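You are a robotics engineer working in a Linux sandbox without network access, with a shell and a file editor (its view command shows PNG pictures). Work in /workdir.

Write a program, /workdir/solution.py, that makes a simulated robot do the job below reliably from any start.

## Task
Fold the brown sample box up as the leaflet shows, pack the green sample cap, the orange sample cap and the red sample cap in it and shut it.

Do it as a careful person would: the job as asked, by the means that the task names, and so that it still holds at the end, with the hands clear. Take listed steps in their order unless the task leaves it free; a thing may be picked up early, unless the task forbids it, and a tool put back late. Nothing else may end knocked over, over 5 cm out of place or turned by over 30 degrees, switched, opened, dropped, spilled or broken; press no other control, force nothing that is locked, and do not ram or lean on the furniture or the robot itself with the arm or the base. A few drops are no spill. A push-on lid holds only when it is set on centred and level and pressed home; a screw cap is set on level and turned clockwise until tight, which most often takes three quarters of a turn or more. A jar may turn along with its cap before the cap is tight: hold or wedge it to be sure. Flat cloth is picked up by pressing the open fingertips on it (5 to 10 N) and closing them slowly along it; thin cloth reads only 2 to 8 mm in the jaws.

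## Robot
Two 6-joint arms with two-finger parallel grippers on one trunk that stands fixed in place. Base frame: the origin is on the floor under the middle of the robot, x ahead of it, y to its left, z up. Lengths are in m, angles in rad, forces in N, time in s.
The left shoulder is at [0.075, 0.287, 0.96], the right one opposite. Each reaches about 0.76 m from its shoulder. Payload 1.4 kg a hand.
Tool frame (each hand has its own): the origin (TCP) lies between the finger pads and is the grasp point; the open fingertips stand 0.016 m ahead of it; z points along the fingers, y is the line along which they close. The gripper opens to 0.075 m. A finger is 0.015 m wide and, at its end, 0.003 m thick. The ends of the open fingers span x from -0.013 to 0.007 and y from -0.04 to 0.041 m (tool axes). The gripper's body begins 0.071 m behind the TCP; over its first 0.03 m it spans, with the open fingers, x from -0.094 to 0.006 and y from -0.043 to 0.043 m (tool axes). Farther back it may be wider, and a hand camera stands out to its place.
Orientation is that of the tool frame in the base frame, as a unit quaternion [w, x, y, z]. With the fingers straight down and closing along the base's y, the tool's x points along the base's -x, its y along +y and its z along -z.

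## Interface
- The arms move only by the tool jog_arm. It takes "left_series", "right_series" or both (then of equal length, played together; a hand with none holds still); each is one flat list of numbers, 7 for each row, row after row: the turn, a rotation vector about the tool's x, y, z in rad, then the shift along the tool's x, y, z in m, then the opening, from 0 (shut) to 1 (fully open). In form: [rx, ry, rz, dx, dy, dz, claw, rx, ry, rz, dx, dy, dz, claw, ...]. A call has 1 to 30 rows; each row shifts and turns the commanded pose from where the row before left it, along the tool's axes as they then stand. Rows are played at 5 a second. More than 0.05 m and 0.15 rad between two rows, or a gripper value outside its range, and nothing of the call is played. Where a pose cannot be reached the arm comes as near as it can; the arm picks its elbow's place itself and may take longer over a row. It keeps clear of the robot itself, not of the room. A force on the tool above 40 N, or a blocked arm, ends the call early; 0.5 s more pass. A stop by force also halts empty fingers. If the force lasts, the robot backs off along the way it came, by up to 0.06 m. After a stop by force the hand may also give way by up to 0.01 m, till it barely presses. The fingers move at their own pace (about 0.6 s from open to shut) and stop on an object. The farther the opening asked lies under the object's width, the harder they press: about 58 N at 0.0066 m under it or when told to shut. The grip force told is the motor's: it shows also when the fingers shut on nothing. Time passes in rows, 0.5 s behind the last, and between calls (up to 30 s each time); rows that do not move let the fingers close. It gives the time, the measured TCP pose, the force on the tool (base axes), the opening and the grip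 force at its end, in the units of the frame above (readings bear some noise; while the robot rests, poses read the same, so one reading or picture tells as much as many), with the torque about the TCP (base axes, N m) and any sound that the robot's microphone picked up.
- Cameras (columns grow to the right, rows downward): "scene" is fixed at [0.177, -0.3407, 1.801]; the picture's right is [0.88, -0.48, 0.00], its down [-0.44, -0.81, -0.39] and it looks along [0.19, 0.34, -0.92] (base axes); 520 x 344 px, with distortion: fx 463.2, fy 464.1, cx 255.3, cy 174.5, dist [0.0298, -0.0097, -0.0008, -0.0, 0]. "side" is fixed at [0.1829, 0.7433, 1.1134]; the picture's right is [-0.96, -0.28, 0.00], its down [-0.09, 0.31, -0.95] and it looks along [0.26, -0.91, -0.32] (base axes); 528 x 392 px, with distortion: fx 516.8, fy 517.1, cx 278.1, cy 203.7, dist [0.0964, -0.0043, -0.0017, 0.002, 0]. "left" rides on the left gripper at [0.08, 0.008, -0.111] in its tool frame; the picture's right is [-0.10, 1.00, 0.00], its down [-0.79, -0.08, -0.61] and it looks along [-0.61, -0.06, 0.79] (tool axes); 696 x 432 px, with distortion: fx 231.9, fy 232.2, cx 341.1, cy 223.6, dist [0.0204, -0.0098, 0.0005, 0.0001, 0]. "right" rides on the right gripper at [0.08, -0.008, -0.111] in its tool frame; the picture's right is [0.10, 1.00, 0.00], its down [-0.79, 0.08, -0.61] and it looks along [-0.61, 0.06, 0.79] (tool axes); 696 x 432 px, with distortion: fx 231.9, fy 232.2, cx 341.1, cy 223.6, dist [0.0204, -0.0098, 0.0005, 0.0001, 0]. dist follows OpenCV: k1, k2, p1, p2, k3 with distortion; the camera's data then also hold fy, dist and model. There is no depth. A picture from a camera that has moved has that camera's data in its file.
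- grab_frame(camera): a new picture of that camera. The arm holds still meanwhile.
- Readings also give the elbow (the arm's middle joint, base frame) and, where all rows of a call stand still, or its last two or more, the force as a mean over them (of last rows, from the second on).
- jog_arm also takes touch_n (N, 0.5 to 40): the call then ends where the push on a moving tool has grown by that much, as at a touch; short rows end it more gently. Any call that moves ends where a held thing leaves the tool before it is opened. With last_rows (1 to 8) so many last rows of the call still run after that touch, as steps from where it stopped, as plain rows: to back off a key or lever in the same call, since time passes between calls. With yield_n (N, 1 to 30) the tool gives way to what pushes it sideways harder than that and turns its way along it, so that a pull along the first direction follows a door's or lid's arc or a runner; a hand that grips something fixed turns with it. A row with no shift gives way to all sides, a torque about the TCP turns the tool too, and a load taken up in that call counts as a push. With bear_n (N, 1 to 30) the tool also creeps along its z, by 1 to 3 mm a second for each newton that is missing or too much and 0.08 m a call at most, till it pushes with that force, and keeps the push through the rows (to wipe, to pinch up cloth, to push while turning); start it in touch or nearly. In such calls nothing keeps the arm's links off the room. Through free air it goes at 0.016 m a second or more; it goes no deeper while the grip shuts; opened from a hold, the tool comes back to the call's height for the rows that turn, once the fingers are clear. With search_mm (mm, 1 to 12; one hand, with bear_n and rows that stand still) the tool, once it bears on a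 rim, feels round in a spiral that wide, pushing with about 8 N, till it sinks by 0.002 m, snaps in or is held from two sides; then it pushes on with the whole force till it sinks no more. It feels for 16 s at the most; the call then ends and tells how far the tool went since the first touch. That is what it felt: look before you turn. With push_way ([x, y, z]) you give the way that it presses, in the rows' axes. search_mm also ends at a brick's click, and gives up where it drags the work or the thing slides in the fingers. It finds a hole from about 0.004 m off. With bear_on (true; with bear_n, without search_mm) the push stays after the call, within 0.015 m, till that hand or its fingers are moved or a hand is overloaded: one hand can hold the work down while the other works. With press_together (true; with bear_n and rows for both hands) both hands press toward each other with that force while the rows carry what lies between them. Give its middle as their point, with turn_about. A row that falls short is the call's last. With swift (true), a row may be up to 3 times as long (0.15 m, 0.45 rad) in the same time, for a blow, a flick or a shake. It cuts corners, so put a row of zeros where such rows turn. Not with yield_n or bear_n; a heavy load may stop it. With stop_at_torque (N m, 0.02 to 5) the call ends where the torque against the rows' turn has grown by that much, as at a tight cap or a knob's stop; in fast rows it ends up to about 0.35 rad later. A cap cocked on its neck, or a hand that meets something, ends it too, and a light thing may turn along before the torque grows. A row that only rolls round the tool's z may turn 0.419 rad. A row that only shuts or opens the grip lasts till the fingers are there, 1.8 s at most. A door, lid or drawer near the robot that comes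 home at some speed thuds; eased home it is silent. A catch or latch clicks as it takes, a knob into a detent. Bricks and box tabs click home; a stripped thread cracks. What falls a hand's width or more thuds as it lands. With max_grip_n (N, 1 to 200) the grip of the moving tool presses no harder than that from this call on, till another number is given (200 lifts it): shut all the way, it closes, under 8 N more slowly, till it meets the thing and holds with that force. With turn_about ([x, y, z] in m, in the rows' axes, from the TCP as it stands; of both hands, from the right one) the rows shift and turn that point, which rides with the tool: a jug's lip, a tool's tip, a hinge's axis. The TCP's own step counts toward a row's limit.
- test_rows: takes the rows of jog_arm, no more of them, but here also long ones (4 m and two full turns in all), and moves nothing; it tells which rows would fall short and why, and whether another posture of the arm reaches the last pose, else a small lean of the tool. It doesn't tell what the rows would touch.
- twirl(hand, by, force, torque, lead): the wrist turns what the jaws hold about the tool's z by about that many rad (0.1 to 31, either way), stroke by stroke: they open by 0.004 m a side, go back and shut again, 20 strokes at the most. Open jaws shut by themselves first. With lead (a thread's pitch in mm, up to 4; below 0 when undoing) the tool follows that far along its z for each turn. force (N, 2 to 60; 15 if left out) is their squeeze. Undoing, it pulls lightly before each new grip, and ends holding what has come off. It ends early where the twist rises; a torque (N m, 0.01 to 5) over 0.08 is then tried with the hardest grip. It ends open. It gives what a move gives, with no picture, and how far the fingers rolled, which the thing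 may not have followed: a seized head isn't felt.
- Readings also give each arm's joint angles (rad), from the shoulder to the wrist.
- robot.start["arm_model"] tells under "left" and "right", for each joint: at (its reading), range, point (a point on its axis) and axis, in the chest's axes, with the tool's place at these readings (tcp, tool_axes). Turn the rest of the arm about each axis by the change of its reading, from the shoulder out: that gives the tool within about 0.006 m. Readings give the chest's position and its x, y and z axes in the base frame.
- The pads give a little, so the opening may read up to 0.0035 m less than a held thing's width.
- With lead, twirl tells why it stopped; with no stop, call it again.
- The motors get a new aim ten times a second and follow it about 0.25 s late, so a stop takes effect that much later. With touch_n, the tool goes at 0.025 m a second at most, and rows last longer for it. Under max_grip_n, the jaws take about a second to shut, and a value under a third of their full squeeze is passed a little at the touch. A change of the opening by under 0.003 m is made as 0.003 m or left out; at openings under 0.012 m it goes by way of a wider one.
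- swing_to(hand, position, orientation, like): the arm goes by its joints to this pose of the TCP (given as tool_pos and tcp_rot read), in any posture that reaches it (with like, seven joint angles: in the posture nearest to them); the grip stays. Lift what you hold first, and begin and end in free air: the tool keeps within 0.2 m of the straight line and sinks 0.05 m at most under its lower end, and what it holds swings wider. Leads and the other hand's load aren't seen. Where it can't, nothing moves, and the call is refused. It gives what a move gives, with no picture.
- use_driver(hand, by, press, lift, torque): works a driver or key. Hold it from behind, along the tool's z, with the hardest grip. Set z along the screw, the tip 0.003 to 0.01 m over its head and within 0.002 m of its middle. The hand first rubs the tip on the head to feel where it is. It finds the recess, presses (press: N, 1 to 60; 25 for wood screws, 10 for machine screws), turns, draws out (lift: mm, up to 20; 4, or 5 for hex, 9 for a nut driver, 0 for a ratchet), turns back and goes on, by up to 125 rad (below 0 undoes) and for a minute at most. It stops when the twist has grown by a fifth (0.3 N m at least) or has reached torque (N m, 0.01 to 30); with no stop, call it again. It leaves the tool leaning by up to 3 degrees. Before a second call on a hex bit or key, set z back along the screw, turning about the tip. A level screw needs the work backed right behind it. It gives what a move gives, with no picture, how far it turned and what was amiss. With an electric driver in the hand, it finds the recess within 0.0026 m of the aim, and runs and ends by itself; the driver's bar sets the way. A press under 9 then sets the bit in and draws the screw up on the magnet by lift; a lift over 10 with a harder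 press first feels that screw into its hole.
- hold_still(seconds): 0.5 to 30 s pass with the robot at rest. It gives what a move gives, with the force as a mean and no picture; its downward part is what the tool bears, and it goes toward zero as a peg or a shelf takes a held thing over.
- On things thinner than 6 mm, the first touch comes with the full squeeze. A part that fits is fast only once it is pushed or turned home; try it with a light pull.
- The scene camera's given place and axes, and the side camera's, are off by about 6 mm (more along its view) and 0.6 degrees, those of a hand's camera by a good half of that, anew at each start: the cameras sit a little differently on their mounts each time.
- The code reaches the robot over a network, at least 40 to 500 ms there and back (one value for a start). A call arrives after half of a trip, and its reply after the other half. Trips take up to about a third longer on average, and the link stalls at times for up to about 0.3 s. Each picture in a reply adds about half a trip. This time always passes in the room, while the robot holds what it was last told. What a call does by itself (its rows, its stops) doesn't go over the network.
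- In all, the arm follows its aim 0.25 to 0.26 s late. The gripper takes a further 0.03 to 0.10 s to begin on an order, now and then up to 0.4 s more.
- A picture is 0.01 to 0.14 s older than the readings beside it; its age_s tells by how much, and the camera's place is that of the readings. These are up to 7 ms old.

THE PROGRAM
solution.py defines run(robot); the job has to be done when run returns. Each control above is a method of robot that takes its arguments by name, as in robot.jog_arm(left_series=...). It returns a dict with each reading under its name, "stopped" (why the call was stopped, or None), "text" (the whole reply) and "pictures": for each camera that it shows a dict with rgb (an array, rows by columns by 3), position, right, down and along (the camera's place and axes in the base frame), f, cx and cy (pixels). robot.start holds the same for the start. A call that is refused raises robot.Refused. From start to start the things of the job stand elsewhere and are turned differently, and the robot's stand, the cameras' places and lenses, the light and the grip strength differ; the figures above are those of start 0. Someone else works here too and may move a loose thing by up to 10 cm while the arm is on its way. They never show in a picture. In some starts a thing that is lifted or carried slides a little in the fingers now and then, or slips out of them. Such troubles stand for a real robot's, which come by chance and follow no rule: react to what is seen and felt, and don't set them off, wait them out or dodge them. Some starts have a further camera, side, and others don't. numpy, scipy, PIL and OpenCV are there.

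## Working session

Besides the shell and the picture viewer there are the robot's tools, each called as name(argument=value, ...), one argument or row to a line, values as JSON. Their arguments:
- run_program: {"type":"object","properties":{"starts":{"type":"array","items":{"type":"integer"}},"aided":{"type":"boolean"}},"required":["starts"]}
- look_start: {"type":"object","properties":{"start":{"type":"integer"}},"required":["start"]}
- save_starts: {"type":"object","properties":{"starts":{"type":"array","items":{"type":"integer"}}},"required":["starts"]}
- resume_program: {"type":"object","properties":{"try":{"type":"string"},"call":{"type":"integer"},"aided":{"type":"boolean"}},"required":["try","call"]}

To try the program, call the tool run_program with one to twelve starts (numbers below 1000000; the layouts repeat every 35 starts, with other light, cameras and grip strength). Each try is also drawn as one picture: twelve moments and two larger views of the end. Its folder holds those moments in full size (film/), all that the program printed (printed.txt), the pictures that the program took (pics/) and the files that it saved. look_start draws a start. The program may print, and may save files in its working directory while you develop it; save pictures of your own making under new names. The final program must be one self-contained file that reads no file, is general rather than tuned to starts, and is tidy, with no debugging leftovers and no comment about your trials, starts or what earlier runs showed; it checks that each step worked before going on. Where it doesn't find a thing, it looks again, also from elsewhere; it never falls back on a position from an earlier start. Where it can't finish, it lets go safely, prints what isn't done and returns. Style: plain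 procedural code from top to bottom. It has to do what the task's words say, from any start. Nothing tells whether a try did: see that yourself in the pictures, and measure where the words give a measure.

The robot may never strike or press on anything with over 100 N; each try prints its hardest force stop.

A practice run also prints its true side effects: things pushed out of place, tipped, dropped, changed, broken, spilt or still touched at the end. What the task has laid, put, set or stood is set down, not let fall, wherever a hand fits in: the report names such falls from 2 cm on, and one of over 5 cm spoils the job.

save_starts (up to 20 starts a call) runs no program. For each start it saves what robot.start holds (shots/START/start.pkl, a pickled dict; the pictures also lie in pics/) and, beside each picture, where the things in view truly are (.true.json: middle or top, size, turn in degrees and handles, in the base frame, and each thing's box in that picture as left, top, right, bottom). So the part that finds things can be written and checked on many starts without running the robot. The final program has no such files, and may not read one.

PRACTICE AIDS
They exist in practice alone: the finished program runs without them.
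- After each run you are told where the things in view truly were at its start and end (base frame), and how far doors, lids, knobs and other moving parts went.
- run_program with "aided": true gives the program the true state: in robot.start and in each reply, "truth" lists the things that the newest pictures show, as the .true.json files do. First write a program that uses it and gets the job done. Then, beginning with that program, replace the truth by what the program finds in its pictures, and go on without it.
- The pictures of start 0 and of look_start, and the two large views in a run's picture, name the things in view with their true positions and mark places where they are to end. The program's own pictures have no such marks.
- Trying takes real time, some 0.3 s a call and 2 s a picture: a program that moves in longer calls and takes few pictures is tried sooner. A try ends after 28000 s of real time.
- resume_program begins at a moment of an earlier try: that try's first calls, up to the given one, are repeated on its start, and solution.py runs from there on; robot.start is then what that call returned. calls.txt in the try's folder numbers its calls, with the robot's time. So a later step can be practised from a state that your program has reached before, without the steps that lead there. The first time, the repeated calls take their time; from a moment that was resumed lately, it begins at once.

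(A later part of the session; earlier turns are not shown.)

```bash
cd /workdir && ls && wc -l src/*.py && cat b.sh && cat src/a_arms.py
```

```text
b.sh
cal.py
cal2.py
cal3.py
callat.sh
d2.py
design.py
dry.py
exp
fit0.py
geo.py
kin.py
last.sh
ld.py
lg.py
lib0.py
lib1.py
lib2.py
lib3.py
maps.pkl
maps.py
mk.sh
mont.py
out.txt
pics
poses.pkl
probe.pkl
runs
s2.sh
scan.py
shots
show.sh
solution.py
src
start0
t.py
t2.py
v
vis.py
  322 src/a_arms.py
  270 src/b_sight.py
  157 src/c_setup.py
  267 src/d_moves.py
   74 src/dbg.py
    9 src/z_run.py
 1099 total
#!/bin/bash
cd /workdir; cat src/[a-z]_*.py src/dbg.py "$@" > solution.py; python3 -m pyflakes solution.py 2>/dev/null | head; python3 -c "compile(open('solution.py').read(),'s','exec')"
"""Folds a die-cut mailer box, packs three caps in it and shuts it, with two arms.

The flat blank first serves as a calibration target for both arms. Each crease is then started by a pinch, folded
well past its place to beat the spring of the card, and measured in the hand cameras against a jointed model.
The base frame is in metres. The box frame is in millimetres: u from the front wall to the lid, v to the left of
that, z up from the table. Angles of tools and creases are in degrees, joint angles in radians.
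"""
import re
from types import SimpleNamespace

import cv2
import numpy as np
from scipy.ndimage import (binary_fill_holes, distance_transform_edt, gaussian_filter1d, map_coordinates,
                           uniform_filter1d)
from scipy.optimize import least_squares
from scipy.spatial.transform import Rotation

HANDS = ("left", "right")
SIDE = {"left": 1, "right": -1}
OTHER = {"left": "right", "right": "left"}
TABLE = 0.74
UP = np.array([0.0, 0.0, 1.0])
FINGERS_DOWN = np.diag([-1.0, 1.0, -1.0])
WRIST_TO_TOOL = np.array([[0.0, 0, 1], [0, 1, 0], [-1, 0, 0]])
TOOL_OFFSET = np.array([0.044, 0, 0.1663])
JOINT_LOW = np.array([-2.58, -1.535, 0.27, -1.535, 0.035, -2.059])
JOINT_HIGH = np.array([3.01, 2.059, 3.054, 1.535, 3.106, 2.059])
JOINT_STIFFNESS = np.array([80, 80, 80, 10, 10, 10.0])
JOINT_FRICTION = np.radians([0.4, 1.1, 0.85, 1.0, 0.75, 0.8])
JOINT_PLAY = np.radians([0.14, 0.09, 0.08, 0.16, 0.14, 0.25])
JOINT_SAG = np.radians([0, 0, 0, 0.7, 0.7, 0.3])
FULL_GRIP = 200

NOW = SimpleNamespace(robot=None, reply=None, sounds="", box=None, free=None, caps={})
ARM = {hand: SimpleNamespace() for hand in HANDS}


class Trouble(Exception):
    """A move was stopped or can't be made, or a check failed."""


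# ---------------------------------------------------------------- geometry

def rot(vector):
    return cv2.Rodrigues(np.asarray(vector, float))[0]


def rotvec(matrix):
    return cv2.Rodrigues(matrix)[0].ravel()


def about(axis, degrees):
    return rot(np.asarray(axis, float) * np.radians(degrees))


def norm(vector):
    return float(np.linalg.norm(vector))


def sin(degrees):
    return np.sin(np.radians(degrees))


def cos(degrees):
    return np.cos(np.radians(degrees))


def wrap(degrees):
    return (degrees + 180) % 360 - 180


def facing(yaw, pitch=0.0, roll=0.0):
    """Fingers down and the camera looking toward yaw; pitch tips the fingers that way, roll to the left of it."""
    return about(UP, yaw) @ about((1, 0, 0), roll) @ about((0, -1, 0), pitch) @ FINGERS_DOWN


def fingertip(x=1.0, y=0.0):
    """A point in the plane of the fingertips, from millimetres along the tool's x and y."""
    return np.array([x, y, 16.0]) / 1000


# ---------------------------------------------------------------- arm model

def shoulder(hand):
    return np.array([0.06, 0.3 * SIDE[hand], 0.96])


def chain(hand, q):
    """The nominal tool place and axes, and the place and axis of each joint."""
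    s = SIDE[hand]
    links = (((0, 0, -s), 0, (0.02, 0, 0)), ((0, 1, 0), 0, (0, 0, 0.264)), ((0, 1, 0), np.pi / 2, (0.245, 0, 0.06)),
             ((0, 1, 0), 0, (0.074, 0, 0)), ((0, 0, s), np.pi / 2, (0, 0, 0)), ((-s, 0, 0), 0, (0, 0, 0)))
    place, turn, origins, axes = shoulder(hand), np.eye(3), [], []
    for angle, (axis, zero, link) in zip(q, links):
        origins.append(place)
        axes.append(turn @ axis)
        turn = turn @ rot(np.multiply(axis, angle - zero))
        place = place + turn @ link
    turn = turn @ WRIST_TO_TOOL
    return place + turn @ TOOL_OFFSET, turn, np.array(origins), np.array(axes)


def jacobian(hand, q, point):
    place, turn, origins, axes = chain(hand, q)
    return np.cross(axes, place + turn @ point - origins).T


def inverse(hand, place, turn):
    """The nominal joint angles for a tool pose."""
    s = SIDE[hand]
    wrist = place - turn @ TOOL_OFFSET - shoulder(hand)
    swing = np.arctan2(wrist[1], wrist[0])
    local = rot(-swing * UP) @ turn @ WRIST_TO_TOOL.T
    dip = np.arctan2(-local[2, 0], local[0, 0])
    out, up = np.hypot(*wrist[:2]) - 0.02 - 0.074 * np.cos(dip), wrist[2] + 0.074 * np.sin(dip)
    upper, fore = 0.264, np.hypot(0.245, 0.06)
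    stretch = (out ** 2 + up ** 2 - upper ** 2 - fore ** 2) / (2 * upper * fore)
    if abs(stretch) > 1:
        raise Trouble(f"the {hand} arm can't reach {np.round(place, 3)}")
    bend = np.arccos(stretch)
    lift = np.arctan2(out, up) - np.arctan2(fore * np.sin(bend), upper + fore * np.cos(bend))
    elbow = bend + np.arctan2(0.06, 0.245)
    return np.array([-s * swing, lift, elbow, dip - lift - elbow + np.pi / 2,
                     np.pi / 2 + s * np.arcsin(np.clip(local[1, 0], -1, 1)),
                     -s * np.arctan2(-local[1, 2], local[1, 1])])


def sag(hand, q):
    """How far the wrist joints give under the gripper's weight."""
    return JOINT_SAG * jacobian(hand, q, (-0.035, 0, -0.1))[2] * -8.8


def true_pose(hand, q, error):
    """The tool pose for joint readings q. error holds six joint offsets, then the shoulder's shift and tilt."""
    q = q + error[:6]
    place, turn = chain(hand, q + sag(hand, q))[:2]
    tilt = rot((*error[9:11], 0))
    return shoulder(hand) + error[6:9] + tilt @ (place - shoulder(hand)), tilt @ turn


def solve(hand, at, turn, point, spare=0.03):
    """The joint readings at which a point of the tool truly lies at the given place."""
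    error = ARM[hand].error
    tilt = rot((*error[9:11], 0)).T
    q = inverse(hand, shoulder(hand) + tilt @ (at - turn @ point - shoulder(hand) - error[6:9]), tilt @ turn)
    q = q - sag(hand, q) - error[:6]
    if np.any(q < JOINT_LOW + spare) or np.any(q > JOINT_HIGH - spare):
        raise Trouble(f"a joint of the {hand} arm is at its limit for {np.round(at, 3)}")
    return q


def can_reach(hand, at, turn):
    """Whether the fingertips get there with the joints off their limits and the arm not near its full stretch."""
    try:
        return solve(hand, at, turn, fingertip(), spare=0.1)[2] > 0.62
    except Trouble:
        return False


def less_play(hand, q):
    """Joint readings, less the play on the side that each motor pulls to."""
    return q - JOINT_PLAY * np.clip((ARM[hand].command_q - q) / (JOINT_FRICTION - JOINT_PLAY), -1, 1)


def joints(hand):
    return less_play(hand, np.delete(NOW.reply[hand + "_joint angles"], 2))


def where(hand):
    """The true place of the tool point in use, and the tool's axes."""
    place, turn = true_pose(hand, joints(hand), ARM[hand].error)
    return place + turn @ ARM[hand].aim["point"], turn


def gap(hand):
    return NOW.reply[hand + "_gripper_width"] * 1000


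# ---------------------------------------------------------------- moving

def rebase(hand):
    """Takes the measured pose as the command, as the robot does at the start and after a stop."""
    arm = ARM[hand]
    w, x, y, z = NOW.reply[hand + "_tcp_rot"]
    arm.command = np.array(NOW.reply[hand + "_tool_pos"]), Rotation.from_quat([x, y, z, w]).as_matrix()
    arm.command_q = np.delete(NOW.reply[hand + "_joint angles"], 2)


def aim_here(hand):
    arm = ARM[hand]
    arm.q, arm.heading = joints(hand), np.zeros(6)
    at, turn = where(hand)
    arm.aim.update(at=at, turn=turn, push=np.zeros(3))


def to(at=None, turn=None, gap=None, push=None, point=None):
    """A waypoint: the place of a tool point, the tool's axes, the opening in mm and the force to push with."""
    given = dict(at=at, turn=turn, gap=gap, push=push, point=point)
    return {key: value for key, value in given.items() if value is not None}


def use(hand, point):
    """Steers another point of the tool from now on."""
    aim = ARM[hand].aim
    aim.update(at=aim["at"] + aim["turn"] @ (point - aim["point"]), point=point)


def target(hand, q, aim):
    """The joint command that leads q by the friction and by what it takes to push as aimed."""
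    arm = ARM[hand]
    arm.heading = np.clip(arm.heading + (q - arm.q) / np.radians(0.15), -1, 1)
    arm.q = q
    lead = np.where(arm.heading > 0, *arm.friction) * arm.heading
    lead = lead + jacobian(hand, q, aim["point"]).T @ aim["push"] / JOINT_STIFFNESS
    return np.clip(q + lead, JOINT_LOW + 0.02, JOINT_HIGH - 0.02), aim["gap"]


def row(hand, q, opening):
    arm = ARM[hand]
    (place, turn), (new_place, new_turn) = arm.command, chain(hand, q)[:2]
    shift, twist = turn.T @ (new_place - place), rotvec(turn.T @ new_turn)
    share = 1 / max(1, norm(shift) / 0.049, norm(twist) / 0.148)
    arm.command, arm.command_q = (place + turn @ shift * share, turn @ rot(twist * share)), q
    return [float(value) for value in (*twist * share, *shift * share, np.clip(opening / 75, 0, 1))]


def play(targets, **options):
    """Plays joint commands for one or both hands. Springy card can look like a lost load: that stop is passed."""
    NOW.sounds = ""
    for _ in range(20):
        count = len(next(iter(targets.values())))
        if not count:
            return
        idle = {hand: [(arm.command_q, arm.aim["gap"])] * count for hand, arm in ARM.items()}
        series = {hand + "_series": [value for step in steps[:30] for value in row(hand, *step)]
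                  for hand, steps in targets.items()}
        NOW.reply = NOW.robot.jog_arm(**series, **options)
        text = NOW.reply["text"]
        NOW.sounds += " ".join(re.findall("heard.*", text))
        if not NOW.reply["stopped"] and "out of reach" not in text:
            targets = {hand: steps[30:] for hand, steps in targets.items()}
            continue
        for hand in HANDS:
            rebase(hand)
        stop = re.search(r"stopped in row (\d+)", text)
        if not stop or "left the tool" not in text:
            break
        done = min(int(stop.group(1)), count) - 1
        targets = {hand: steps[done:done + 1] + steps[done:] for hand, steps in {**idle, **targets}.items()}
    for hand in HANDS:
        aim_here(hand)
    raise Trouble(f"a move was cut short ({NOW.reply['stopped']})")


def blend(start, end, share):
    mixed = {key: start[key] + (end[key] - start[key]) * share for key in ("at", "push", "point")}
    return dict(mixed, gap=end["gap"], turn=start["turn"] @ rot(rotvec(start["turn"].T @ end["turn"]) * share))


def move(ways, step=0.025, turn_step=0.11, push_step=5, hold=1, **options):
    """Moves one or both hands along straight lines through their waypoints, then holds for some rows."""
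    aims = {hand: [ARM[hand].aim] for hand in ways}
    for leg in zip(*ways.values()):
        ends = {hand: (aims[hand][-1], {**aims[hand][-1], **way}) for hand, way in zip(ways, leg)}
        count = max(max(1, norm(b["at"] - a["at"]) / step, norm(b["point"] - a["point"]) / step,
                        norm(rotvec(a["turn"].T @ b["turn"])) / turn_step, norm(b["push"] - a["push"]) / push_step)
                    for a, b in ends.values())
        count = int(np.ceil(count - 1e-6))
        for hand in ways:
            aims[hand] += [blend(*ends[hand], (i + 1) / count) for i in range(count)]
    aims = {hand: steps[1:] + steps[-1:] * hold for hand, steps in aims.items()}
    poses = {hand: [solve(hand, aim["at"], aim["turn"], aim["point"]) for aim in aims[hand]] for hand in ways}
    for hand in ways:
        ARM[hand].aim = aims[hand][-1]
    play({hand: [target(hand, *pair) for pair in zip(poses[hand], aims[hand])] for hand in ways}, **options)


def go(hand, *ways, **options):
    move({hand: ways}, **options)


def travel(ways, hold=0, **options):
    """Moves one or both hands by their joints through free air."""
    aims = {hand: {**ARM[hand].aim, "push": np.zeros(3), "point": fingertip(), **way} for hand, way in ways.items()}
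    ends = {hand: (ARM[hand].q, solve(hand, aim["at"], aim["turn"], aim["point"])) for hand, aim in aims.items()}
    count = 1
    for hand in ways:
        poses = [chain(hand, q) for q in np.linspace(*ends[hand], 11)]
        for a, b in zip(poses, poses[1:]):
            count = max(count, 10 * norm(b[0] - a[0]) / 0.04, 10 * norm(rotvec(a[1].T @ b[1])) / 0.125)
        ARM[hand].aim = aims[hand]
    shares = np.minimum(1, np.arange(1, np.ceil(count) + 1 + hold) / np.ceil(count))
    play({hand: [target(hand, a + (b - a) * share, aims[hand]) for share in shares]
          for hand, (a, b) in ends.items()}, **options)


def settle(hand, tries=2):
    """Learns each joint's friction from where it came to rest, and closes in on the aim."""
    arm = ARM[hand]
    for left in range(tries, -1, -1):
        arm.q = joints(hand)
        lag = (arm.command_q - arm.q) * arm.heading
        for j in np.flatnonzero(np.abs(arm.heading) > 0.99):
            arm.friction[int(arm.heading[j] < 0), j] = np.clip(lag[j], 0.2 * JOINT_FRICTION[j], 2.4 * JOINT_FRICTION[j])
        if not left or norm(where(hand)[0] - arm.aim["at"]) < 0.0012:
            return
        go(hand, to(), hold=2)


def servo(hand, ways, most, **options):
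    """Follows waypoints against a load, pushing harder (up to most newtons) for what it falls short."""
    for way in ways:
        go(hand, way, **options)
        aim = ARM[hand].aim
        levers = jacobian(hand, joints(hand), aim["point"])
        push = aim["push"] + 0.6 * np.linalg.solve(levers / JOINT_STIFFNESS @ levers.T, aim["at"] - where(hand)[0])
        aim["push"] = push * most / max(most, norm(push))


def wait(seconds):
    NOW.reply = NOW.robot.hold_still(seconds=seconds)
```

```bash
cd /workdir && cat src/b_sight.py
```

```text
# ---------------------------------------------------------------- box model

def rectangle(u0, u1, v0, v1):
    return [(u0, v0), (u1, v0), (u1, v1), (u0, v1)]


def blank_panels():
    """name -> (parent, a point on the crease, the way the panel points when flat, convex outlines), in mm."""
    panels = {
        "front": ("base", (-66.7, 0), (-1, 0), [rectangle(-107.7, -66.7, -101.5, 101.5)]),
        "top": ("front", (-107.7, 0), (-1, 0), [rectangle(-114.5, -107.7, -97, 97)]),
        "inner": ("top", (-114.5, 0), (-1, 0), [rectangle(-154.5, -114.5, -97, 97), rectangle(-157.5, -154, 40, 73),
                                                rectangle(-157.5, -154, -73, -40)]),
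        "back": ("base", (66.6, 0), (1, 0), [rectangle(66.6, 107.5, -101.5, 101.5)]),
        "lid": ("back", (107.5, 0), (1, 0), [rectangle(107.5, 230.5, -97, 97)]),
        "flap": ("lid", (230.5, 0), (1, 0), [[(230.5, -91), (262.7, -80), (262.7, 80), (230.5, 91)]])}
    front_ear = np.array([(-63.2, 104.5), (-116.8, 104.5), (-116.8, 130.2), (-100, 141), (-63.2, 141)])
    back_ear = np.array([(63.2, 104.5), (110, 104.5), (110, 130.5), (92, 141), (63.2, 141)])
    wing = np.array([(114, 97), (117, 107.5), (127, 118.5), (137, 124.5), (149, 129.5), (210.5, 129.5), (222, 97)])
    for name, s in SIDE.items():
        panels[name + " side"] = ("base", (0, s * 101.5), (0, s), [rectangle(-63.2, 63.2, s * 101.5, s * 142.5)])
        panels[name + " front ear"] = (name + " side", (-63.2, 0), (-1, 0), [front_ear * (1, s)])
        panels[name + " back ear"] = (name + " side", (63.2, 0), (1, 0), [back_ear * (1, s)])
        panels[name + " wing"] = ("lid", (0, s * 97), (0, s), [wing * (1, s)])
    return panels


def flat(points):
    return np.insert(np.asarray(points, float), 2, 0, axis=-1)


def edge_samples(outline):
    """Points every few millimetres along an outline, with the outward direction at each."""
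    samples = []
    for a, b in zip(outline, np.roll(outline, -1, axis=0)):
        length = norm(b - a)
        out = np.cross(b - a, UP) / length
        out *= np.sign(out @ (a - outline.mean(0)))
        samples += [(a + (b - a) * s / length, out) for s in np.arange(length % 0.005 / 2 + 0.0025, length, 0.005)]
    return np.array(samples)


PANELS = blank_panels()
OUTLINES = [("base", flat(rectangle(-66.7, 66.6, -101.5, 101.5)) / 1000)]
OUTLINES += [(name, flat(outline) / 1000) for name, panel in PANELS.items() for outline in panel[3]]
EDGES = [edge_samples(outline) for _, outline in OUTLINES]
HALF_CARD = 0.0015
POSE = ("x", "y", "yaw")


def panel_frames(box):
    """For each panel, the shift and turn that take its flat outline to the base frame."""
    frames = {"base": (np.array([box["x"], box["y"], TABLE + HALF_CARD]), about(UP, box["yaw"]))}
    for name, (parent, crease, out, _) in PANELS.items():
        place, turn = frames[parent]
        crease, fold = flat(crease) / 1000, about((out[1], -out[0], 0), box[name])
        frames[name] = place + turn @ (crease - fold @ crease), turn @ fold
    return frames


def solids(box):
    """The corners of each convex piece of card, in the base frame."""
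    frames = panel_frames(box)
    return [frames[name][0] + np.vstack([outline + HALF_CARD * UP, outline - HALF_CARD * UP]) @ frames[name][1].T
            for name, outline in OUTLINES]


def edge_points(box):
    """For each edge sample: its place, the outward direction and the panel's normal, in the base frame."""
    frames = panel_frames(box)
    parts = []
    for (name, _), samples in zip(OUTLINES, EDGES):
        place, turn = frames[name]
        parts.append([place + samples[:, 0] @ turn.T, samples[:, 1] @ turn.T, np.tile(turn[:, 2], (len(samples), 1))])
    return [np.vstack(column) for column in zip(*parts)]


def paint(shape, pieces):
    mask = np.zeros(shape, np.uint8)
    for piece in pieces:
        cv2.fillConvexPoly(mask, cv2.convexHull(np.int32(np.clip(piece, -4000, 4000) * 8)), 1, shift=3)
    return mask


def along(u, v, z):
    """A direction or force in the box's axes."""
    return about(UP, NOW.box["yaw"]) @ np.array([u, v, z], float)


def spot(u, v, z=0.0):
    """A place in the box's frame."""
    return np.array([NOW.box["x"], NOW.box["y"], TABLE]) + along(u, v, z) / 1000


def in_box(place):
    return about(UP, -NOW.box["yaw"]) @ (place - spot(0, 0)) * 1000


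# ---------------------------------------------------------------- pictures

MOUNT = {"left": (np.array([0.0804, 0.0078, -0.111]), rot([-0.4963, -0.5477, 1.6016])),
         "right": (np.array([0.0804, -0.0079, -0.1104]), rot([-0.5335, -0.4838, 1.4154]))}
CELL = 0.004
GRID = np.stack(np.meshgrid(np.arange(0, 0.9, CELL), np.arange(-0.7, 0.7, CELL), indexing="ij"), axis=-1)
CARD_OVER_TABLE = 0.18


def mount(hand, error):
    """The camera's pose in the tool frame. The last six entries of error are its shift and turn."""
    return MOUNT[hand][0] + error[11:14], rot(error[14:17]) @ MOUNT[hand][1]


def camera_pose(hand, q, error):
    (place, turn), (offset, tilt) = true_pose(hand, q, error), mount(hand, error)
    return place + turn @ offset, turn @ tilt


def project(view, points, pose=None):
    place, turn = pose or view.pose
    seen = (points - place) @ turn
    x, y = np.moveaxis(seen[..., :2] / np.maximum(seen[..., 2:], 1e-3), -1, 0)
    k1, k2, p1, p2, k3 = view.dist
    r2 = np.minimum(x * x + y * y, 4)
    gain = 1 + r2 * (k1 + r2 * (k2 + r2 * k3))
    return np.stack([view.f * (x * gain + 2 * p1 * x * y + p2 * (r2 + 2 * x * x)) + view.cx,
                     view.fy * (y * gain + p1 * (r2 + 2 * y * y) + 2 * p2 * x * y) + view.cy], axis=-1)


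def from_above(view, image, height=0.0):
    """An image as it falls on a level plane over the table, cell by cell of GRID."""
    pixels = np.float32(project(view, np.insert(GRID, 2, TABLE + height, axis=-1)))
    return cv2.remap(np.float32(image), pixels[..., 0], pixels[..., 1], cv2.INTER_LINEAR)


def cell(points):
    """Places as (column, row) of GRID."""
    return ((points[..., :2] - GRID[0, 0]) / CELL)[..., ::-1]


def sample(image, pixels):
    return map_coordinates(image, [pixels[..., 1], pixels[..., 0]], order=1)


def classify(view):
    """Adds the picture's log colours, its warmth, and card: 1 on card, -1 on the table, 0 on anything else."""
    view.logs = np.log(cv2.GaussianBlur(np.float32(view.rgb), (0, 0), 0.8) + 2)
    red, green, blue = np.moveaxis(view.logs, -1, 0)
    view.warmth = red - blue
    beige = (np.abs(green - (red + blue) / 2) < 0.12) & (red > np.log(30))
    near = (np.abs(GRID - (0.4, 0)) < (0.22, 0.4)).all(-1) & (from_above(view, beige) > 0.99)
    light, warmth = from_above(view, red)[near], from_above(view, view.warmth)[near]
    view.light = red - np.percentile(np.append(light, 0), 80)
    bright = from_above(view, view.light)[near] > -0.7
    counts = gaussian_filter1d(np.histogram(warmth[bright], 80, (0, 0.8))[0] + 1.0, 1.5)
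    shift = round(CARD_OVER_TABLE * 100)
    table = (8 + np.argmax(counts[8:46] * counts[8 + shift:46 + shift]) + 0.5) / 100
    excess = view.warmth - table
    known = beige & (excess > -0.09) & (excess < 0.42) & ((view.light > -1) | (excess > CARD_OVER_TABLE))
    view.card = np.float32(np.clip((excess - CARD_OVER_TABLE / 2) / 0.05, -1, 1) * known)
    return view


def take_view(camera):
    """A new picture with the camera's true pose. A hand camera's given pose tells the joint readings for it."""
    view = SimpleNamespace(**NOW.robot.grab_frame(camera=camera)["pictures"][camera], camera=camera)
    axes = Rotation.from_matrix(np.array([view.right, view.down, view.along]).T).as_matrix()
    view.pose = np.array(view.position), axes
    if camera in HANDS:
        turn = axes @ MOUNT[camera][1].T
        view.q = less_play(camera, inverse(camera, view.position - turn @ MOUNT[camera][0], turn))
        view.pose = camera_pose(camera, view.q, ARM[camera].error)
    return classify(view)


# ---------------------------------------------------------------- finding the box

def silhouette(view, box, pose=None):
    return paint(view.card.shape, [project(view, solid, pose) for solid in solids(box)])


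def search(views, box, turns, reach):
    """Slides the box's outline over the table in the given turns, and gives the best place in each, best first."""
    maps = [from_above(view, view.card, 0.003) for view in views]
    middle = np.array([box["x"], box["y"]])
    half = 90
    found = []
    for turn in turns:
        score = 0
        for view, seen in zip(views, maps):
            eye = view.pose[0]
            shadows = [eye + (solid - eye) * (eye[2] - TABLE - 0.003) / np.maximum(eye[2] - solid[:, 2:], 0.02)
                       for solid in solids({**box, "yaw": box["yaw"] + turn})]
            mask = paint((2 * half + 1,) * 2, [cell(shadow) - cell(middle) + half for shadow in shadows])
            score = score + cv2.filter2D(seen, -1, 2.0 * mask - cv2.dilate(mask, np.ones((9, 9))),
                                         borderType=cv2.BORDER_CONSTANT)
        score[np.linalg.norm(GRID - middle, axis=-1) > reach] = -np.inf
        x, y = GRID.reshape(-1, 2)[score.argmax()]
        found.append((score.max(), {**box, "x": x, "y": y, "yaw": box["yaw"] + turn}))
    return [box for _, box in sorted(found, key=lambda pair: -pair[0])]


def match_edges(view, box, pose, reach):
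    """Looks for the step from card to table within reach pixels of each edge on the box's silhouette."""
    places, outs, normals = edge_points(box)
    middle = project(view, places, pose)
    across = (project(view, places + 0.001 * np.cross(outs, normals), pose) - middle)[:, ::-1] * (1, -1)
    across /= np.linalg.norm(across, axis=1, keepdims=True) + 1e-9
    across *= np.sign(((project(view, places + 0.001 * outs, pose) - middle) * across).sum(1))[:, None]
    faces = HALF_CARD * np.sign(((project(view, places + 0.001 * normals, pose) - middle) * across).sum(1))[:, None]
    pixels = project(view, places + faces * normals, pose)
    mask = np.float32(silhouette(view, box, pose))
    exposed = sum(sample(mask, pixels + across * far) for far in (2.5, 4.5, 7)) < 0.1
    exposed &= (np.abs(sample(view.card, pixels + across * 4)) > 0.3) & (np.abs(sample(view.card, pixels - across * 4)) > 0.3)
    offsets = np.arange(-reach - 5, reach + 5.1, 0.5)
    lines = pixels[:, None] + across[:, None] * offsets[:, None]
    means = uniform_filter1d(sample(view.card, lines), 7, axis=1)
    steps = means[:, :-12] - means[:, 12:]
    slopes = -gaussian_filter1d(sample(view.warmth, lines), 2, axis=1, order=1)[:, 6:-6] * (steps > 1.2)
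    best = np.clip((slopes * (1 - 0.3 * np.abs(offsets[6:-6]) / reach)).argmax(1), 2, slopes.shape[1] - 3)
    window = best[:, None] + np.arange(-2, 3)
    weights = np.maximum(np.take_along_axis(slopes, window, 1), 0) ** 2
    found = (weights * offsets[6:-6][window]).sum(1) / (weights.sum(1) + 1e-12)
    good = np.flatnonzero(exposed & (weights.min(1) > 0) & (np.abs(found) < reach))
    return SimpleNamespace(index=good, faces=faces[good], across=across[good], exposed=int(exposed.sum()),
                           pixels=pixels[good] + across[good] * found[good, None])


def fit(views, box, spread, slack, reaches):
    """Fits the box's entries named in spread, and each camera's pose within slack (m, rad), to the card's edges."""
    names = list(spread)
    scales = np.r_[list(spread.values()), np.tile(np.repeat(slack, 3), len(views))]

    def unpack(x):
        x = x * scales
        moved = {**box, **{name: box[name] + change for name, change in zip(names, x)}}
        shifts = x[len(names):].reshape(-1, 6)
        return moved, [(view.pose[0] + s[:3], rot(s[3:]) @ view.pose[1]) for view, s in zip(views, shifts)]

    def misses(x):
        moved, poses = unpack(x)
        places, _, normals = edge_points(moved)
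        return np.concatenate([((project(view, places[m.index] + m.faces * normals[m.index], pose) - m.pixels)
                                * m.across).sum(1) for view, pose, m in zip(views, poses, matches)])

    x = np.zeros(len(scales))
    for reach in reaches:
        moved, poses = unpack(x)
        matches = [match_edges(view, moved, pose, reach) for view, pose in zip(views, poses)]
        for _ in range(4):
            miss = misses(x)
            weight = 1 / np.sqrt(1 + (miss / max(0.7, reach / 5)) ** 2)
            slope = np.array([misses(x + 1e-4 * unit) - miss for unit in np.eye(len(x))]).T / 1e-4 * weight[:, None]
            certainty = slope.T @ slope + np.eye(len(x))
            x = x - np.linalg.solve(certainty, slope.T @ (miss * weight) + x)
    moved, poses = unpack(x)
    hits = int((np.abs(misses(x)) < 1.2).sum())
    return SimpleNamespace(box=moved, poses=poses, hits=hits, share=hits / max(1, sum(m.exposed for m in matches)),
                           doubt=np.linalg.inv(certainty) * np.outer(scales, scales))


def coverage(views, box):
    """How much more card than table the box's silhouettes cover, in pixels."""
    return sum(view.card[silhouette(view, box) > 0].sum() for view in views)


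def scan(views, box, name, low, high):
    """The angle of one crease that covers best; the present one, where the pictures don't tell."""
    return max(np.arange(low, high + 1, 4.0), key=lambda a: coverage(views, {**box, name: a}) - 0.5 * abs(a - box[name]))
```

```bash
cd /workdir && cat src/c_setup.py src/z_run.py src/dbg.py exp/f1.py
```

```text
# ---------------------------------------------------------------- calibration

# x, y toward the hand's own side, height, then yaw, pitch and roll toward the other side
CALIBRATION_POSES = ((0.36, 0.14, 0.20, 0, 8, 12), (0.36, 0.24, 0.13, 75, 15, 0), (0.38, 0.17, 0.09, 0, 12, 50),
                     (0.45, 0.08, 0.11, 10, 28, 0), (0.35, 0.05, 0.10, 10, 25, -35), (0.36, 0.02, 0.10, -55, 0, 12),
                     (0.29, 0.06, 0.10, 20, 0, 0))
ARM_DOUBT = np.repeat([0.04, 0.006, 0.014, 0.003, 0.006], [6, 3, 2, 3, 3])
FINGER_APEXES = np.array([(0.0065, -0.0395, 0.016), (0.0065, 0.0395, 0.016)])


def resting(hand):
    return to(np.array([0.29, 0.29 * SIDE[hand], 0.91]), facing(0))


def rest(*hands):
    away = [hand for hand in hands if norm(ARM[hand].aim["at"] - resting(hand)["at"]) > 0.02]
    if away:
        travel({hand: resting(hand) for hand in away})


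def find_apexes(view):
    """Where the two open fingertips end in a hand camera's picture; not a number where the background is dark."""
    apexes = np.full((2, 2), np.nan)
    for k, (column, line) in enumerate(np.int32(project(view, FINGER_APEXES, MOUNT[view.camera]))):
        patch = np.float32(view.rgb[line - 16:line + 16, column - 20:column + 20, 0])
        patch = cv2.resize(cv2.GaussianBlur(patch, (0, 0), 0.6), None, fx=4, fy=4, interpolation=cv2.INTER_CUBIC)
        dark, light = np.percentile(patch, 2), np.median(patch[:40])
        labels = cv2.connectedComponents(np.uint8(patch < (dark + light) / 2))[1]
        lines, columns = np.nonzero(labels == np.bincount(labels[-1], minlength=2)[1:].argmax() + 1)
        if light > 2 * dark and len(lines) and lines.min() > 8:
            apexes[k] = column - 20.375 + columns[lines < lines.min() + 4].mean() / 4, line - 16.5 + lines.min() / 4
    return apexes


def fit_arms(views, box):
    """Fits both arms' errors to the camera poses seen against the blank. Gives the worst view's misfit."""
    middle = np.array([box["x"], box["y"], TABLE])
    noise = np.diag(np.repeat([0.0005, 0.002], 3) ** 2)
    weights = [np.linalg.cholesky(np.linalg.inv(view.doubt + noise)).T for view in views]
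    apexes = {view.camera: (view, np.ma.median(np.ma.masked_invalid(
        [other.apexes for other in views if other.camera == view.camera]), axis=0)) for view in views}
    scales = np.r_[ARM_DOUBT, ARM_DOUBT, 0.03, 0.03, 0.1]

    def misses(x):
        x = x * scales
        errors, shift, turn = dict(zip(HANDS, x[:34].reshape(2, 17))), flat(x[34:36]), rot(x[36] * UP)
        parts = []
        for view, weight in zip(views, weights):
            place, axes = camera_pose(view.camera, view.q, errors[view.camera])
            seen_place, seen_axes = middle + shift + turn @ (view.seen[0] - middle), turn @ view.seen[1]
            parts.append(weight @ np.r_[place - seen_place, rotvec(axes @ seen_axes.T)])
        for hand, (view, pixels) in apexes.items():
            parts.append(np.ma.filled(project(view, FINGER_APEXES, mount(hand, errors[hand])) - pixels, 0).ravel() / 0.6)
        return np.concatenate(parts + [x / scales])

    result = least_squares(misses, np.zeros(len(scales)), loss="soft_l1", f_scale=2, ftol=1e-4)
    x = result.x * scales
    for hand, error in zip(HANDS, x[:34].reshape(2, 17)):
        ARM[hand].error = error
        aim_here(hand)
    for view in views:
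        view.pose = camera_pose(view.camera, view.q, ARM[view.camera].error)
    NOW.box = {**box, "x": box["x"] + x[34], "y": box["y"] + x[35], "yaw": box["yaw"] + np.degrees(x[36])}
    return np.sqrt((result.fun[:6 * len(views)].reshape(-1, 6) ** 2).mean(1)).max()


def sight_blank(view, box):
    """Adds to a view the pose that its camera must have if the flat blank lies as box says."""
    near = search([view], box, np.arange(-9, 10, 3), 0.08)[0]
    turn = about(UP, box["yaw"] - near["yaw"])
    place = flat([box["x"], box["y"]]) + turn @ (view.pose[0] - flat([near["x"], near["y"]]))
    result = fit([SimpleNamespace(**{**vars(view), "pose": (place, turn @ view.pose[1])})], box, {}, (0.015, 0.06),
                 (20, 14, 9, 6, 4, 3))
    view.seen, view.doubt, view.apexes = result.poses[0], result.doubt * 2, find_apexes(view)
    return result.hits > 60 and result.share > 0.75


def calibrate():
    """Finds the flat blank and looks at it from many postures with each hand."""
    for _ in range(3):
        travel({hand: dict(resting(hand), gap=75) for hand in HANDS}, hold=3)
        overview = [take_view(camera) for camera in ("scene", *HANDS)]
        blank = {"x": 0.4, "y": 0.0, "yaw": 0.0, **dict.fromkeys(PANELS, 0.0)}
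        blank = search(overview, blank, np.arange(0, 360, 6), 0.35)[0]
        views = []
        for hand in HANDS:
            s = SIDE[hand]
            for x, y, height, yaw, pitch, roll in CALIBRATION_POSES:
                travel({hand: to(np.array([x, s * y, TABLE + height]), facing(-s * yaw, pitch, -s * roll))}, hold=4)
                settle(hand, tries=0)
                view = take_view(hand)
                if sight_blank(view, blank):
                    views.append(view)
                    if len(views) == 1 or views[-2].camera != hand:
                        fit_arms(views, blank)
            travel({hand: to(np.array([0.3, s * 0.15, 0.9]), facing(0))})
            rest(hand)
        if all(sum(view.camera == hand for view in views) >= 5 for hand in HANDS) and fit_arms(views, blank) < 3:
            for view in overview[1:]:
                view.pose = camera_pose(view.camera, view.q, ARM[view.camera].error)
            return overview + views
    raise Trouble("the flat box wasn't seen well enough to calibrate the arms")


# ---------------------------------------------------------------- table and caps

CAPS = ("green", "orange", "red")
CAP_RADIUS, CAP_HEIGHT = 0.029, 0.026


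def cap_colours(view):
    red, green, blue = np.moveaxis(view.logs, -1, 0)
    fiery = (red - green > 0.42) & (red - blue > 0.9)
    yellowish = green - blue > 0.6 * (red - green)
    return {"green": (green - red > 0.55) & (green - blue > 0.38), "orange": fiery & yellowish, "red": fiery & ~yellowish}


def find_cap(views, colour):
    """The place of a cap in the nearest view that shows it whole, or None."""
    found = []
    for view in views:
        mask = np.uint8(from_above(view, cap_colours(view)[colour], CAP_HEIGHT / 2) > 0.5)
        for contour in cv2.findContours(mask, cv2.RETR_EXTERNAL, cv2.CHAIN_APPROX_SIMPLE)[0]:
            moments = cv2.moments(cv2.convexHull(contour))
            if moments["m00"] < 80:
                continue
            place = GRID[0, 0] + CELL * np.array([moments["m01"], moments["m10"]]) / moments["m00"]
            sight = np.append(place, TABLE) - view.pose[0]
            radius = CAP_RADIUS - CELL / 2
            whole = np.pi * radius ** 2 + 2 * radius * CAP_HEIGHT * norm(sight[:2]) / -sight[2]
            misfit = abs(moments["m00"] * CELL ** 2 / whole - 1)
            if misfit < 0.25 and place[0] < 0.78 and abs(place[1]) < 0.58:
                found.append((norm(sight) + 2 * misfit, *place))
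    return np.array(min(found)[1:]) if found else None


def map_table(views):
    """Marks the cells that more views show as table or card than as floor, leaflet or anything else."""
    votes = 0
    for view in views:
        labels = cv2.connectedComponents(cv2.erode(np.uint8(view.card != 0), np.ones((3, 3))))[1]
        table = (labels > 0) & (np.bincount(labels.ravel())[labels] > 6000)
        grey = (view.light < -0.7) & (view.logs[..., 1] - view.logs[..., 0] < 0.15)
        caps = cv2.dilate(np.uint8(sum(cap_colours(view).values())), np.ones((9, 9))) > 0
        votes = votes + from_above(view, np.where(table, 1, np.where(grey | caps, 0, -1)))
    disc = cv2.getStructuringElement(cv2.MORPH_ELLIPSE, (19, 19))
    free = cv2.morphologyEx(np.uint8(votes > 0.5), cv2.MORPH_CLOSE, disc) & (votes > -1.5)
    labels = cv2.connectedComponents(cv2.morphologyEx(free, cv2.MORPH_OPEN, disc))[1]
    NOW.free = binary_fill_holes(labels == np.bincount(labels[labels > 0]).argmax())


def room(start, way):
    """How far the free table goes from a place in a direction."""
    steps = np.arange(0, 0.7, CELL)
    return steps[np.argmin(sample(np.float32(NOW.free), cell(np.array(start) + np.outer(steps, way))) > 0.5)]


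def begin(robot):
    NOW.robot, NOW.reply = robot, robot.start
    for hand, arm in ARM.items():
        arm.error, arm.friction = np.zeros(17), np.array([JOINT_FRICTION, JOINT_FRICTION])
        arm.aim = dict(gap=gap(hand), point=fingertip())
        rebase(hand)
        aim_here(hand)


# ======================= development hooks (never in the final file)
import sys, pickle, time, traceback, copy, os
np.set_printoptions(precision=4, suppress=True, linewidth=250)
OUT=open('out.txt','w')
def P(*a): print(*a,file=OUT,flush=True)
NAMES={'left side':'left side','right side':'right side','left front ear':'left front ear','right front ear':'right front ear','left back ear':'left back ear','right back ear':'right back ear','front wall':'front','wall top':'top','inner wall':'inner','back wall':'back','lid':'lid','lid flap':'flap','left lid wing':'left wing','right lid wing':'right wing'}
SH={'left side':'LS','right side':'RS','left front ear':'LFE','right front ear':'RFE','left back ear':'LBE','right back ear':'RBE','front':'FW','top':'WT','inner':'IW','back':'BW','lid':'lid','flap':'LF','left wing':'LW','right wing':'RW'}
PIV={'front wall':(-66.7,0),'back wall':(66.6,0),'left side':(0,101.5),'right side':(0,-101.5)}
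DB=SimpleNamespace(truth={},calls=0,n=0,t0=time.time(),off=np.zeros(3),last='',save=True,base='')
def truth_of(T):
    A=[];Bb=[];d={}
    for t in T:
        n=t['name'][17:]
        if t['name']=='brown sample box': A.append((0,0));Bb.append(t['centre'][:2]); d['z']=t['centre'][2]*1e3-741; d['tilt']=t['tilt']
        if n in PIV: A.append(PIV[n]);Bb.append(t['pivot'][:2])
        if n in NAMES and 'now' in t: d[NAMES[n]]=t['now']
    if len(A)>1:
        A=np.array(A)/1e3;Bb=np.array(Bb); a=A-A.mean(0);b=Bb-Bb.mean(0)
        y=np.degrees(np.arctan2((a[:,0]*b[:,1]-a[:,1]*b[:,0]).sum(),(a*b).sum())); c=Bb.mean(0)-about(UP,y)[:2,:2]@A.mean(0); d.update(x=c[0],y=c[1],yaw=y)
    caps=[t['centre'] for t in T if t['name']=='sample cap']
    if caps: d['caps']=caps
    return d
class Spy:
    def __init__(s,r): s.r=r; s.start=r.start; s.Refused=r.Refused
    def __getattr__(s,k):
        f=getattr(s.r,k)
        def g(**kw):
            r=f(**kw); DB.calls+=1; DB.prev=dict(DB.truth); DB.truth.update(truth_of(r.get('truth',[])))
            extra=[l for l in r['text'].split('\n') if l.strip() and not l.startswith(('left_','right_','t:','chest','left joints','right joints','stops so far'))]
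            if (extra or r['stopped']) and k!='grab_frame': P('  !!',r['t'],[e[:200] for e in extra])
            return r
        return g
def angles(d,ref=None,tol=1.5): return ' '.join(f'{SH[n]}{d[n]:.0f}' for n in SH if n in d and abs(d[n]-(ref or {}).get(n,0))>tol)
def caller():
    f=sys._getframe(2)
    while f.f_code.co_name in ('play','move','go','travel','servo','settle','_play','<lambda>'): f=f.f_back
    return f'{f.f_code.co_name}:{f.f_lineno-f.f_code.co_firstlineno}'
def true_in_box():
    T=DB.truth
    if not NOW.box or 'x' not in T: return ''
    p=in_box(np.array([T['x']+DB.off[0],T['y']+DB.off[1],0])); return f" box[{p[0]:.0f} {p[1]:.0f} {wrap(T['yaw']+DB.off[2]-NOW.box['yaw']):.1f}]"+(f" z{T['z']:.0f} tilt{T['tilt']}" if T.get('tilt') or T.get('z',0)>1.5 else '')
_play=play
def play(targets,**kw):
    try: _play(targets,**kw)
    finally:
        s=f"{caller():16s} t{NOW.reply['t']:.0f}"; v=lambda a: '['+' '.join(f'{x:.0f}' for x in a)+']'
        for h in targets:
            p=where(h)[0]; F=np.array(NOW.reply.get(h+'_mean force',NOW.reply[h+'_force']))
            if NOW.box: s+=f" {h[0]}{v(in_box(p))} e{v(in_box(p)-in_box(ARM[h].aim['at']))} w{gap(h):.0f} F{v(about(UP,-NOW.box['yaw'])@F)}"
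        P(s,angles(DB.truth,NOW.box)+true_in_box())
_take_view=take_view
def take_view(c):
    v=_take_view(c); DB.n+=1; v.n=DB.n
    if DB.save:
        os.makedirs('views',exist_ok=True)
        pickle.dump(dict({k:x for k,x in vars(v).items() if k not in('logs','warmth','card','light')},truth=dict(DB.truth),box=copy.deepcopy(NOW.box),t=NOW.reply['t'],off=DB.off),open(f'views/{DB.n:03d}.pkl','wb'))
    return v
_sight_blank=sight_blank
def sight_blank(view,box):
    ok=_sight_blank(view,box); P('sight',view.camera,ok,np.round((view.seen[0]-view.pose[0])*1e3,1),np.round(np.degrees(rotvec(view.seen[1]@view.pose[1].T)),2),np.round(view.apexes.ravel(),1)); return ok
_fit_arms=fit_arms
def fit_arms(views,box):
    t=time.time(); r=_fit_arms(views,box); T=DB.truth
    if 'x' in T: DB.off=np.array([NOW.box['x']-T['x'],NOW.box['y']-T['y'],wrap(NOW.box['yaw']-T['yaw'])])
    P('fit_arms',len(views),round(r,2),'off',np.round(DB.off*[1e3,1e3,1],1),f'{time.time()-t:.1f}s')
    if len(views)>9:
        for h in HANDS: e=ARM[h].error; P('  ',h,np.round(np.degrees(e[:6]),1),np.round(e[6:9]*1e3,1),np.round(np.degrees(e[9:11]),1),np.round(e[11:14]*1e3,1),np.round(np.degrees(e[14:]),2))
        tr=rot(np.radians(NOW.box['yaw']-box['yaw'])*UP); E=[]
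        for v in views:
            p=flat([NOW.box['x'],NOW.box['y']])+tr@(v.seen[0]-flat([box['x'],box['y']])); w=rotvec(tr@v.seen[1]@v.pose[1].T); tcp=true_pose(v.camera,v.q,ARM[v.camera].error)[0]
            E.append(np.r_[(p-v.pose[0]+np.cross(w,tcp-p))*1e3,np.degrees(w)])
        P('   rms at tcp',np.round(np.sqrt(np.mean(np.square(E),0)),2),'max',np.round(np.abs(E).max(0),2))
    return r
def run(robot):
    begin(Spy(robot)); DB.truth=truth_of(robot.start.get('truth',[])); P('abs path',os.path.exists('/workdir/NOTES.md'),os.getcwd())
    try:
        V=calibrate()
        pickle.dump(([{k:x for k,x in vars(v).items() if k not in('logs','warmth','card','light')} for v in V],NOW.box,DB.truth),open('cal.pkl','wb'))
    except Exception: P(traceback.format_exc())
    P('real',time.time()-DB.t0)
```

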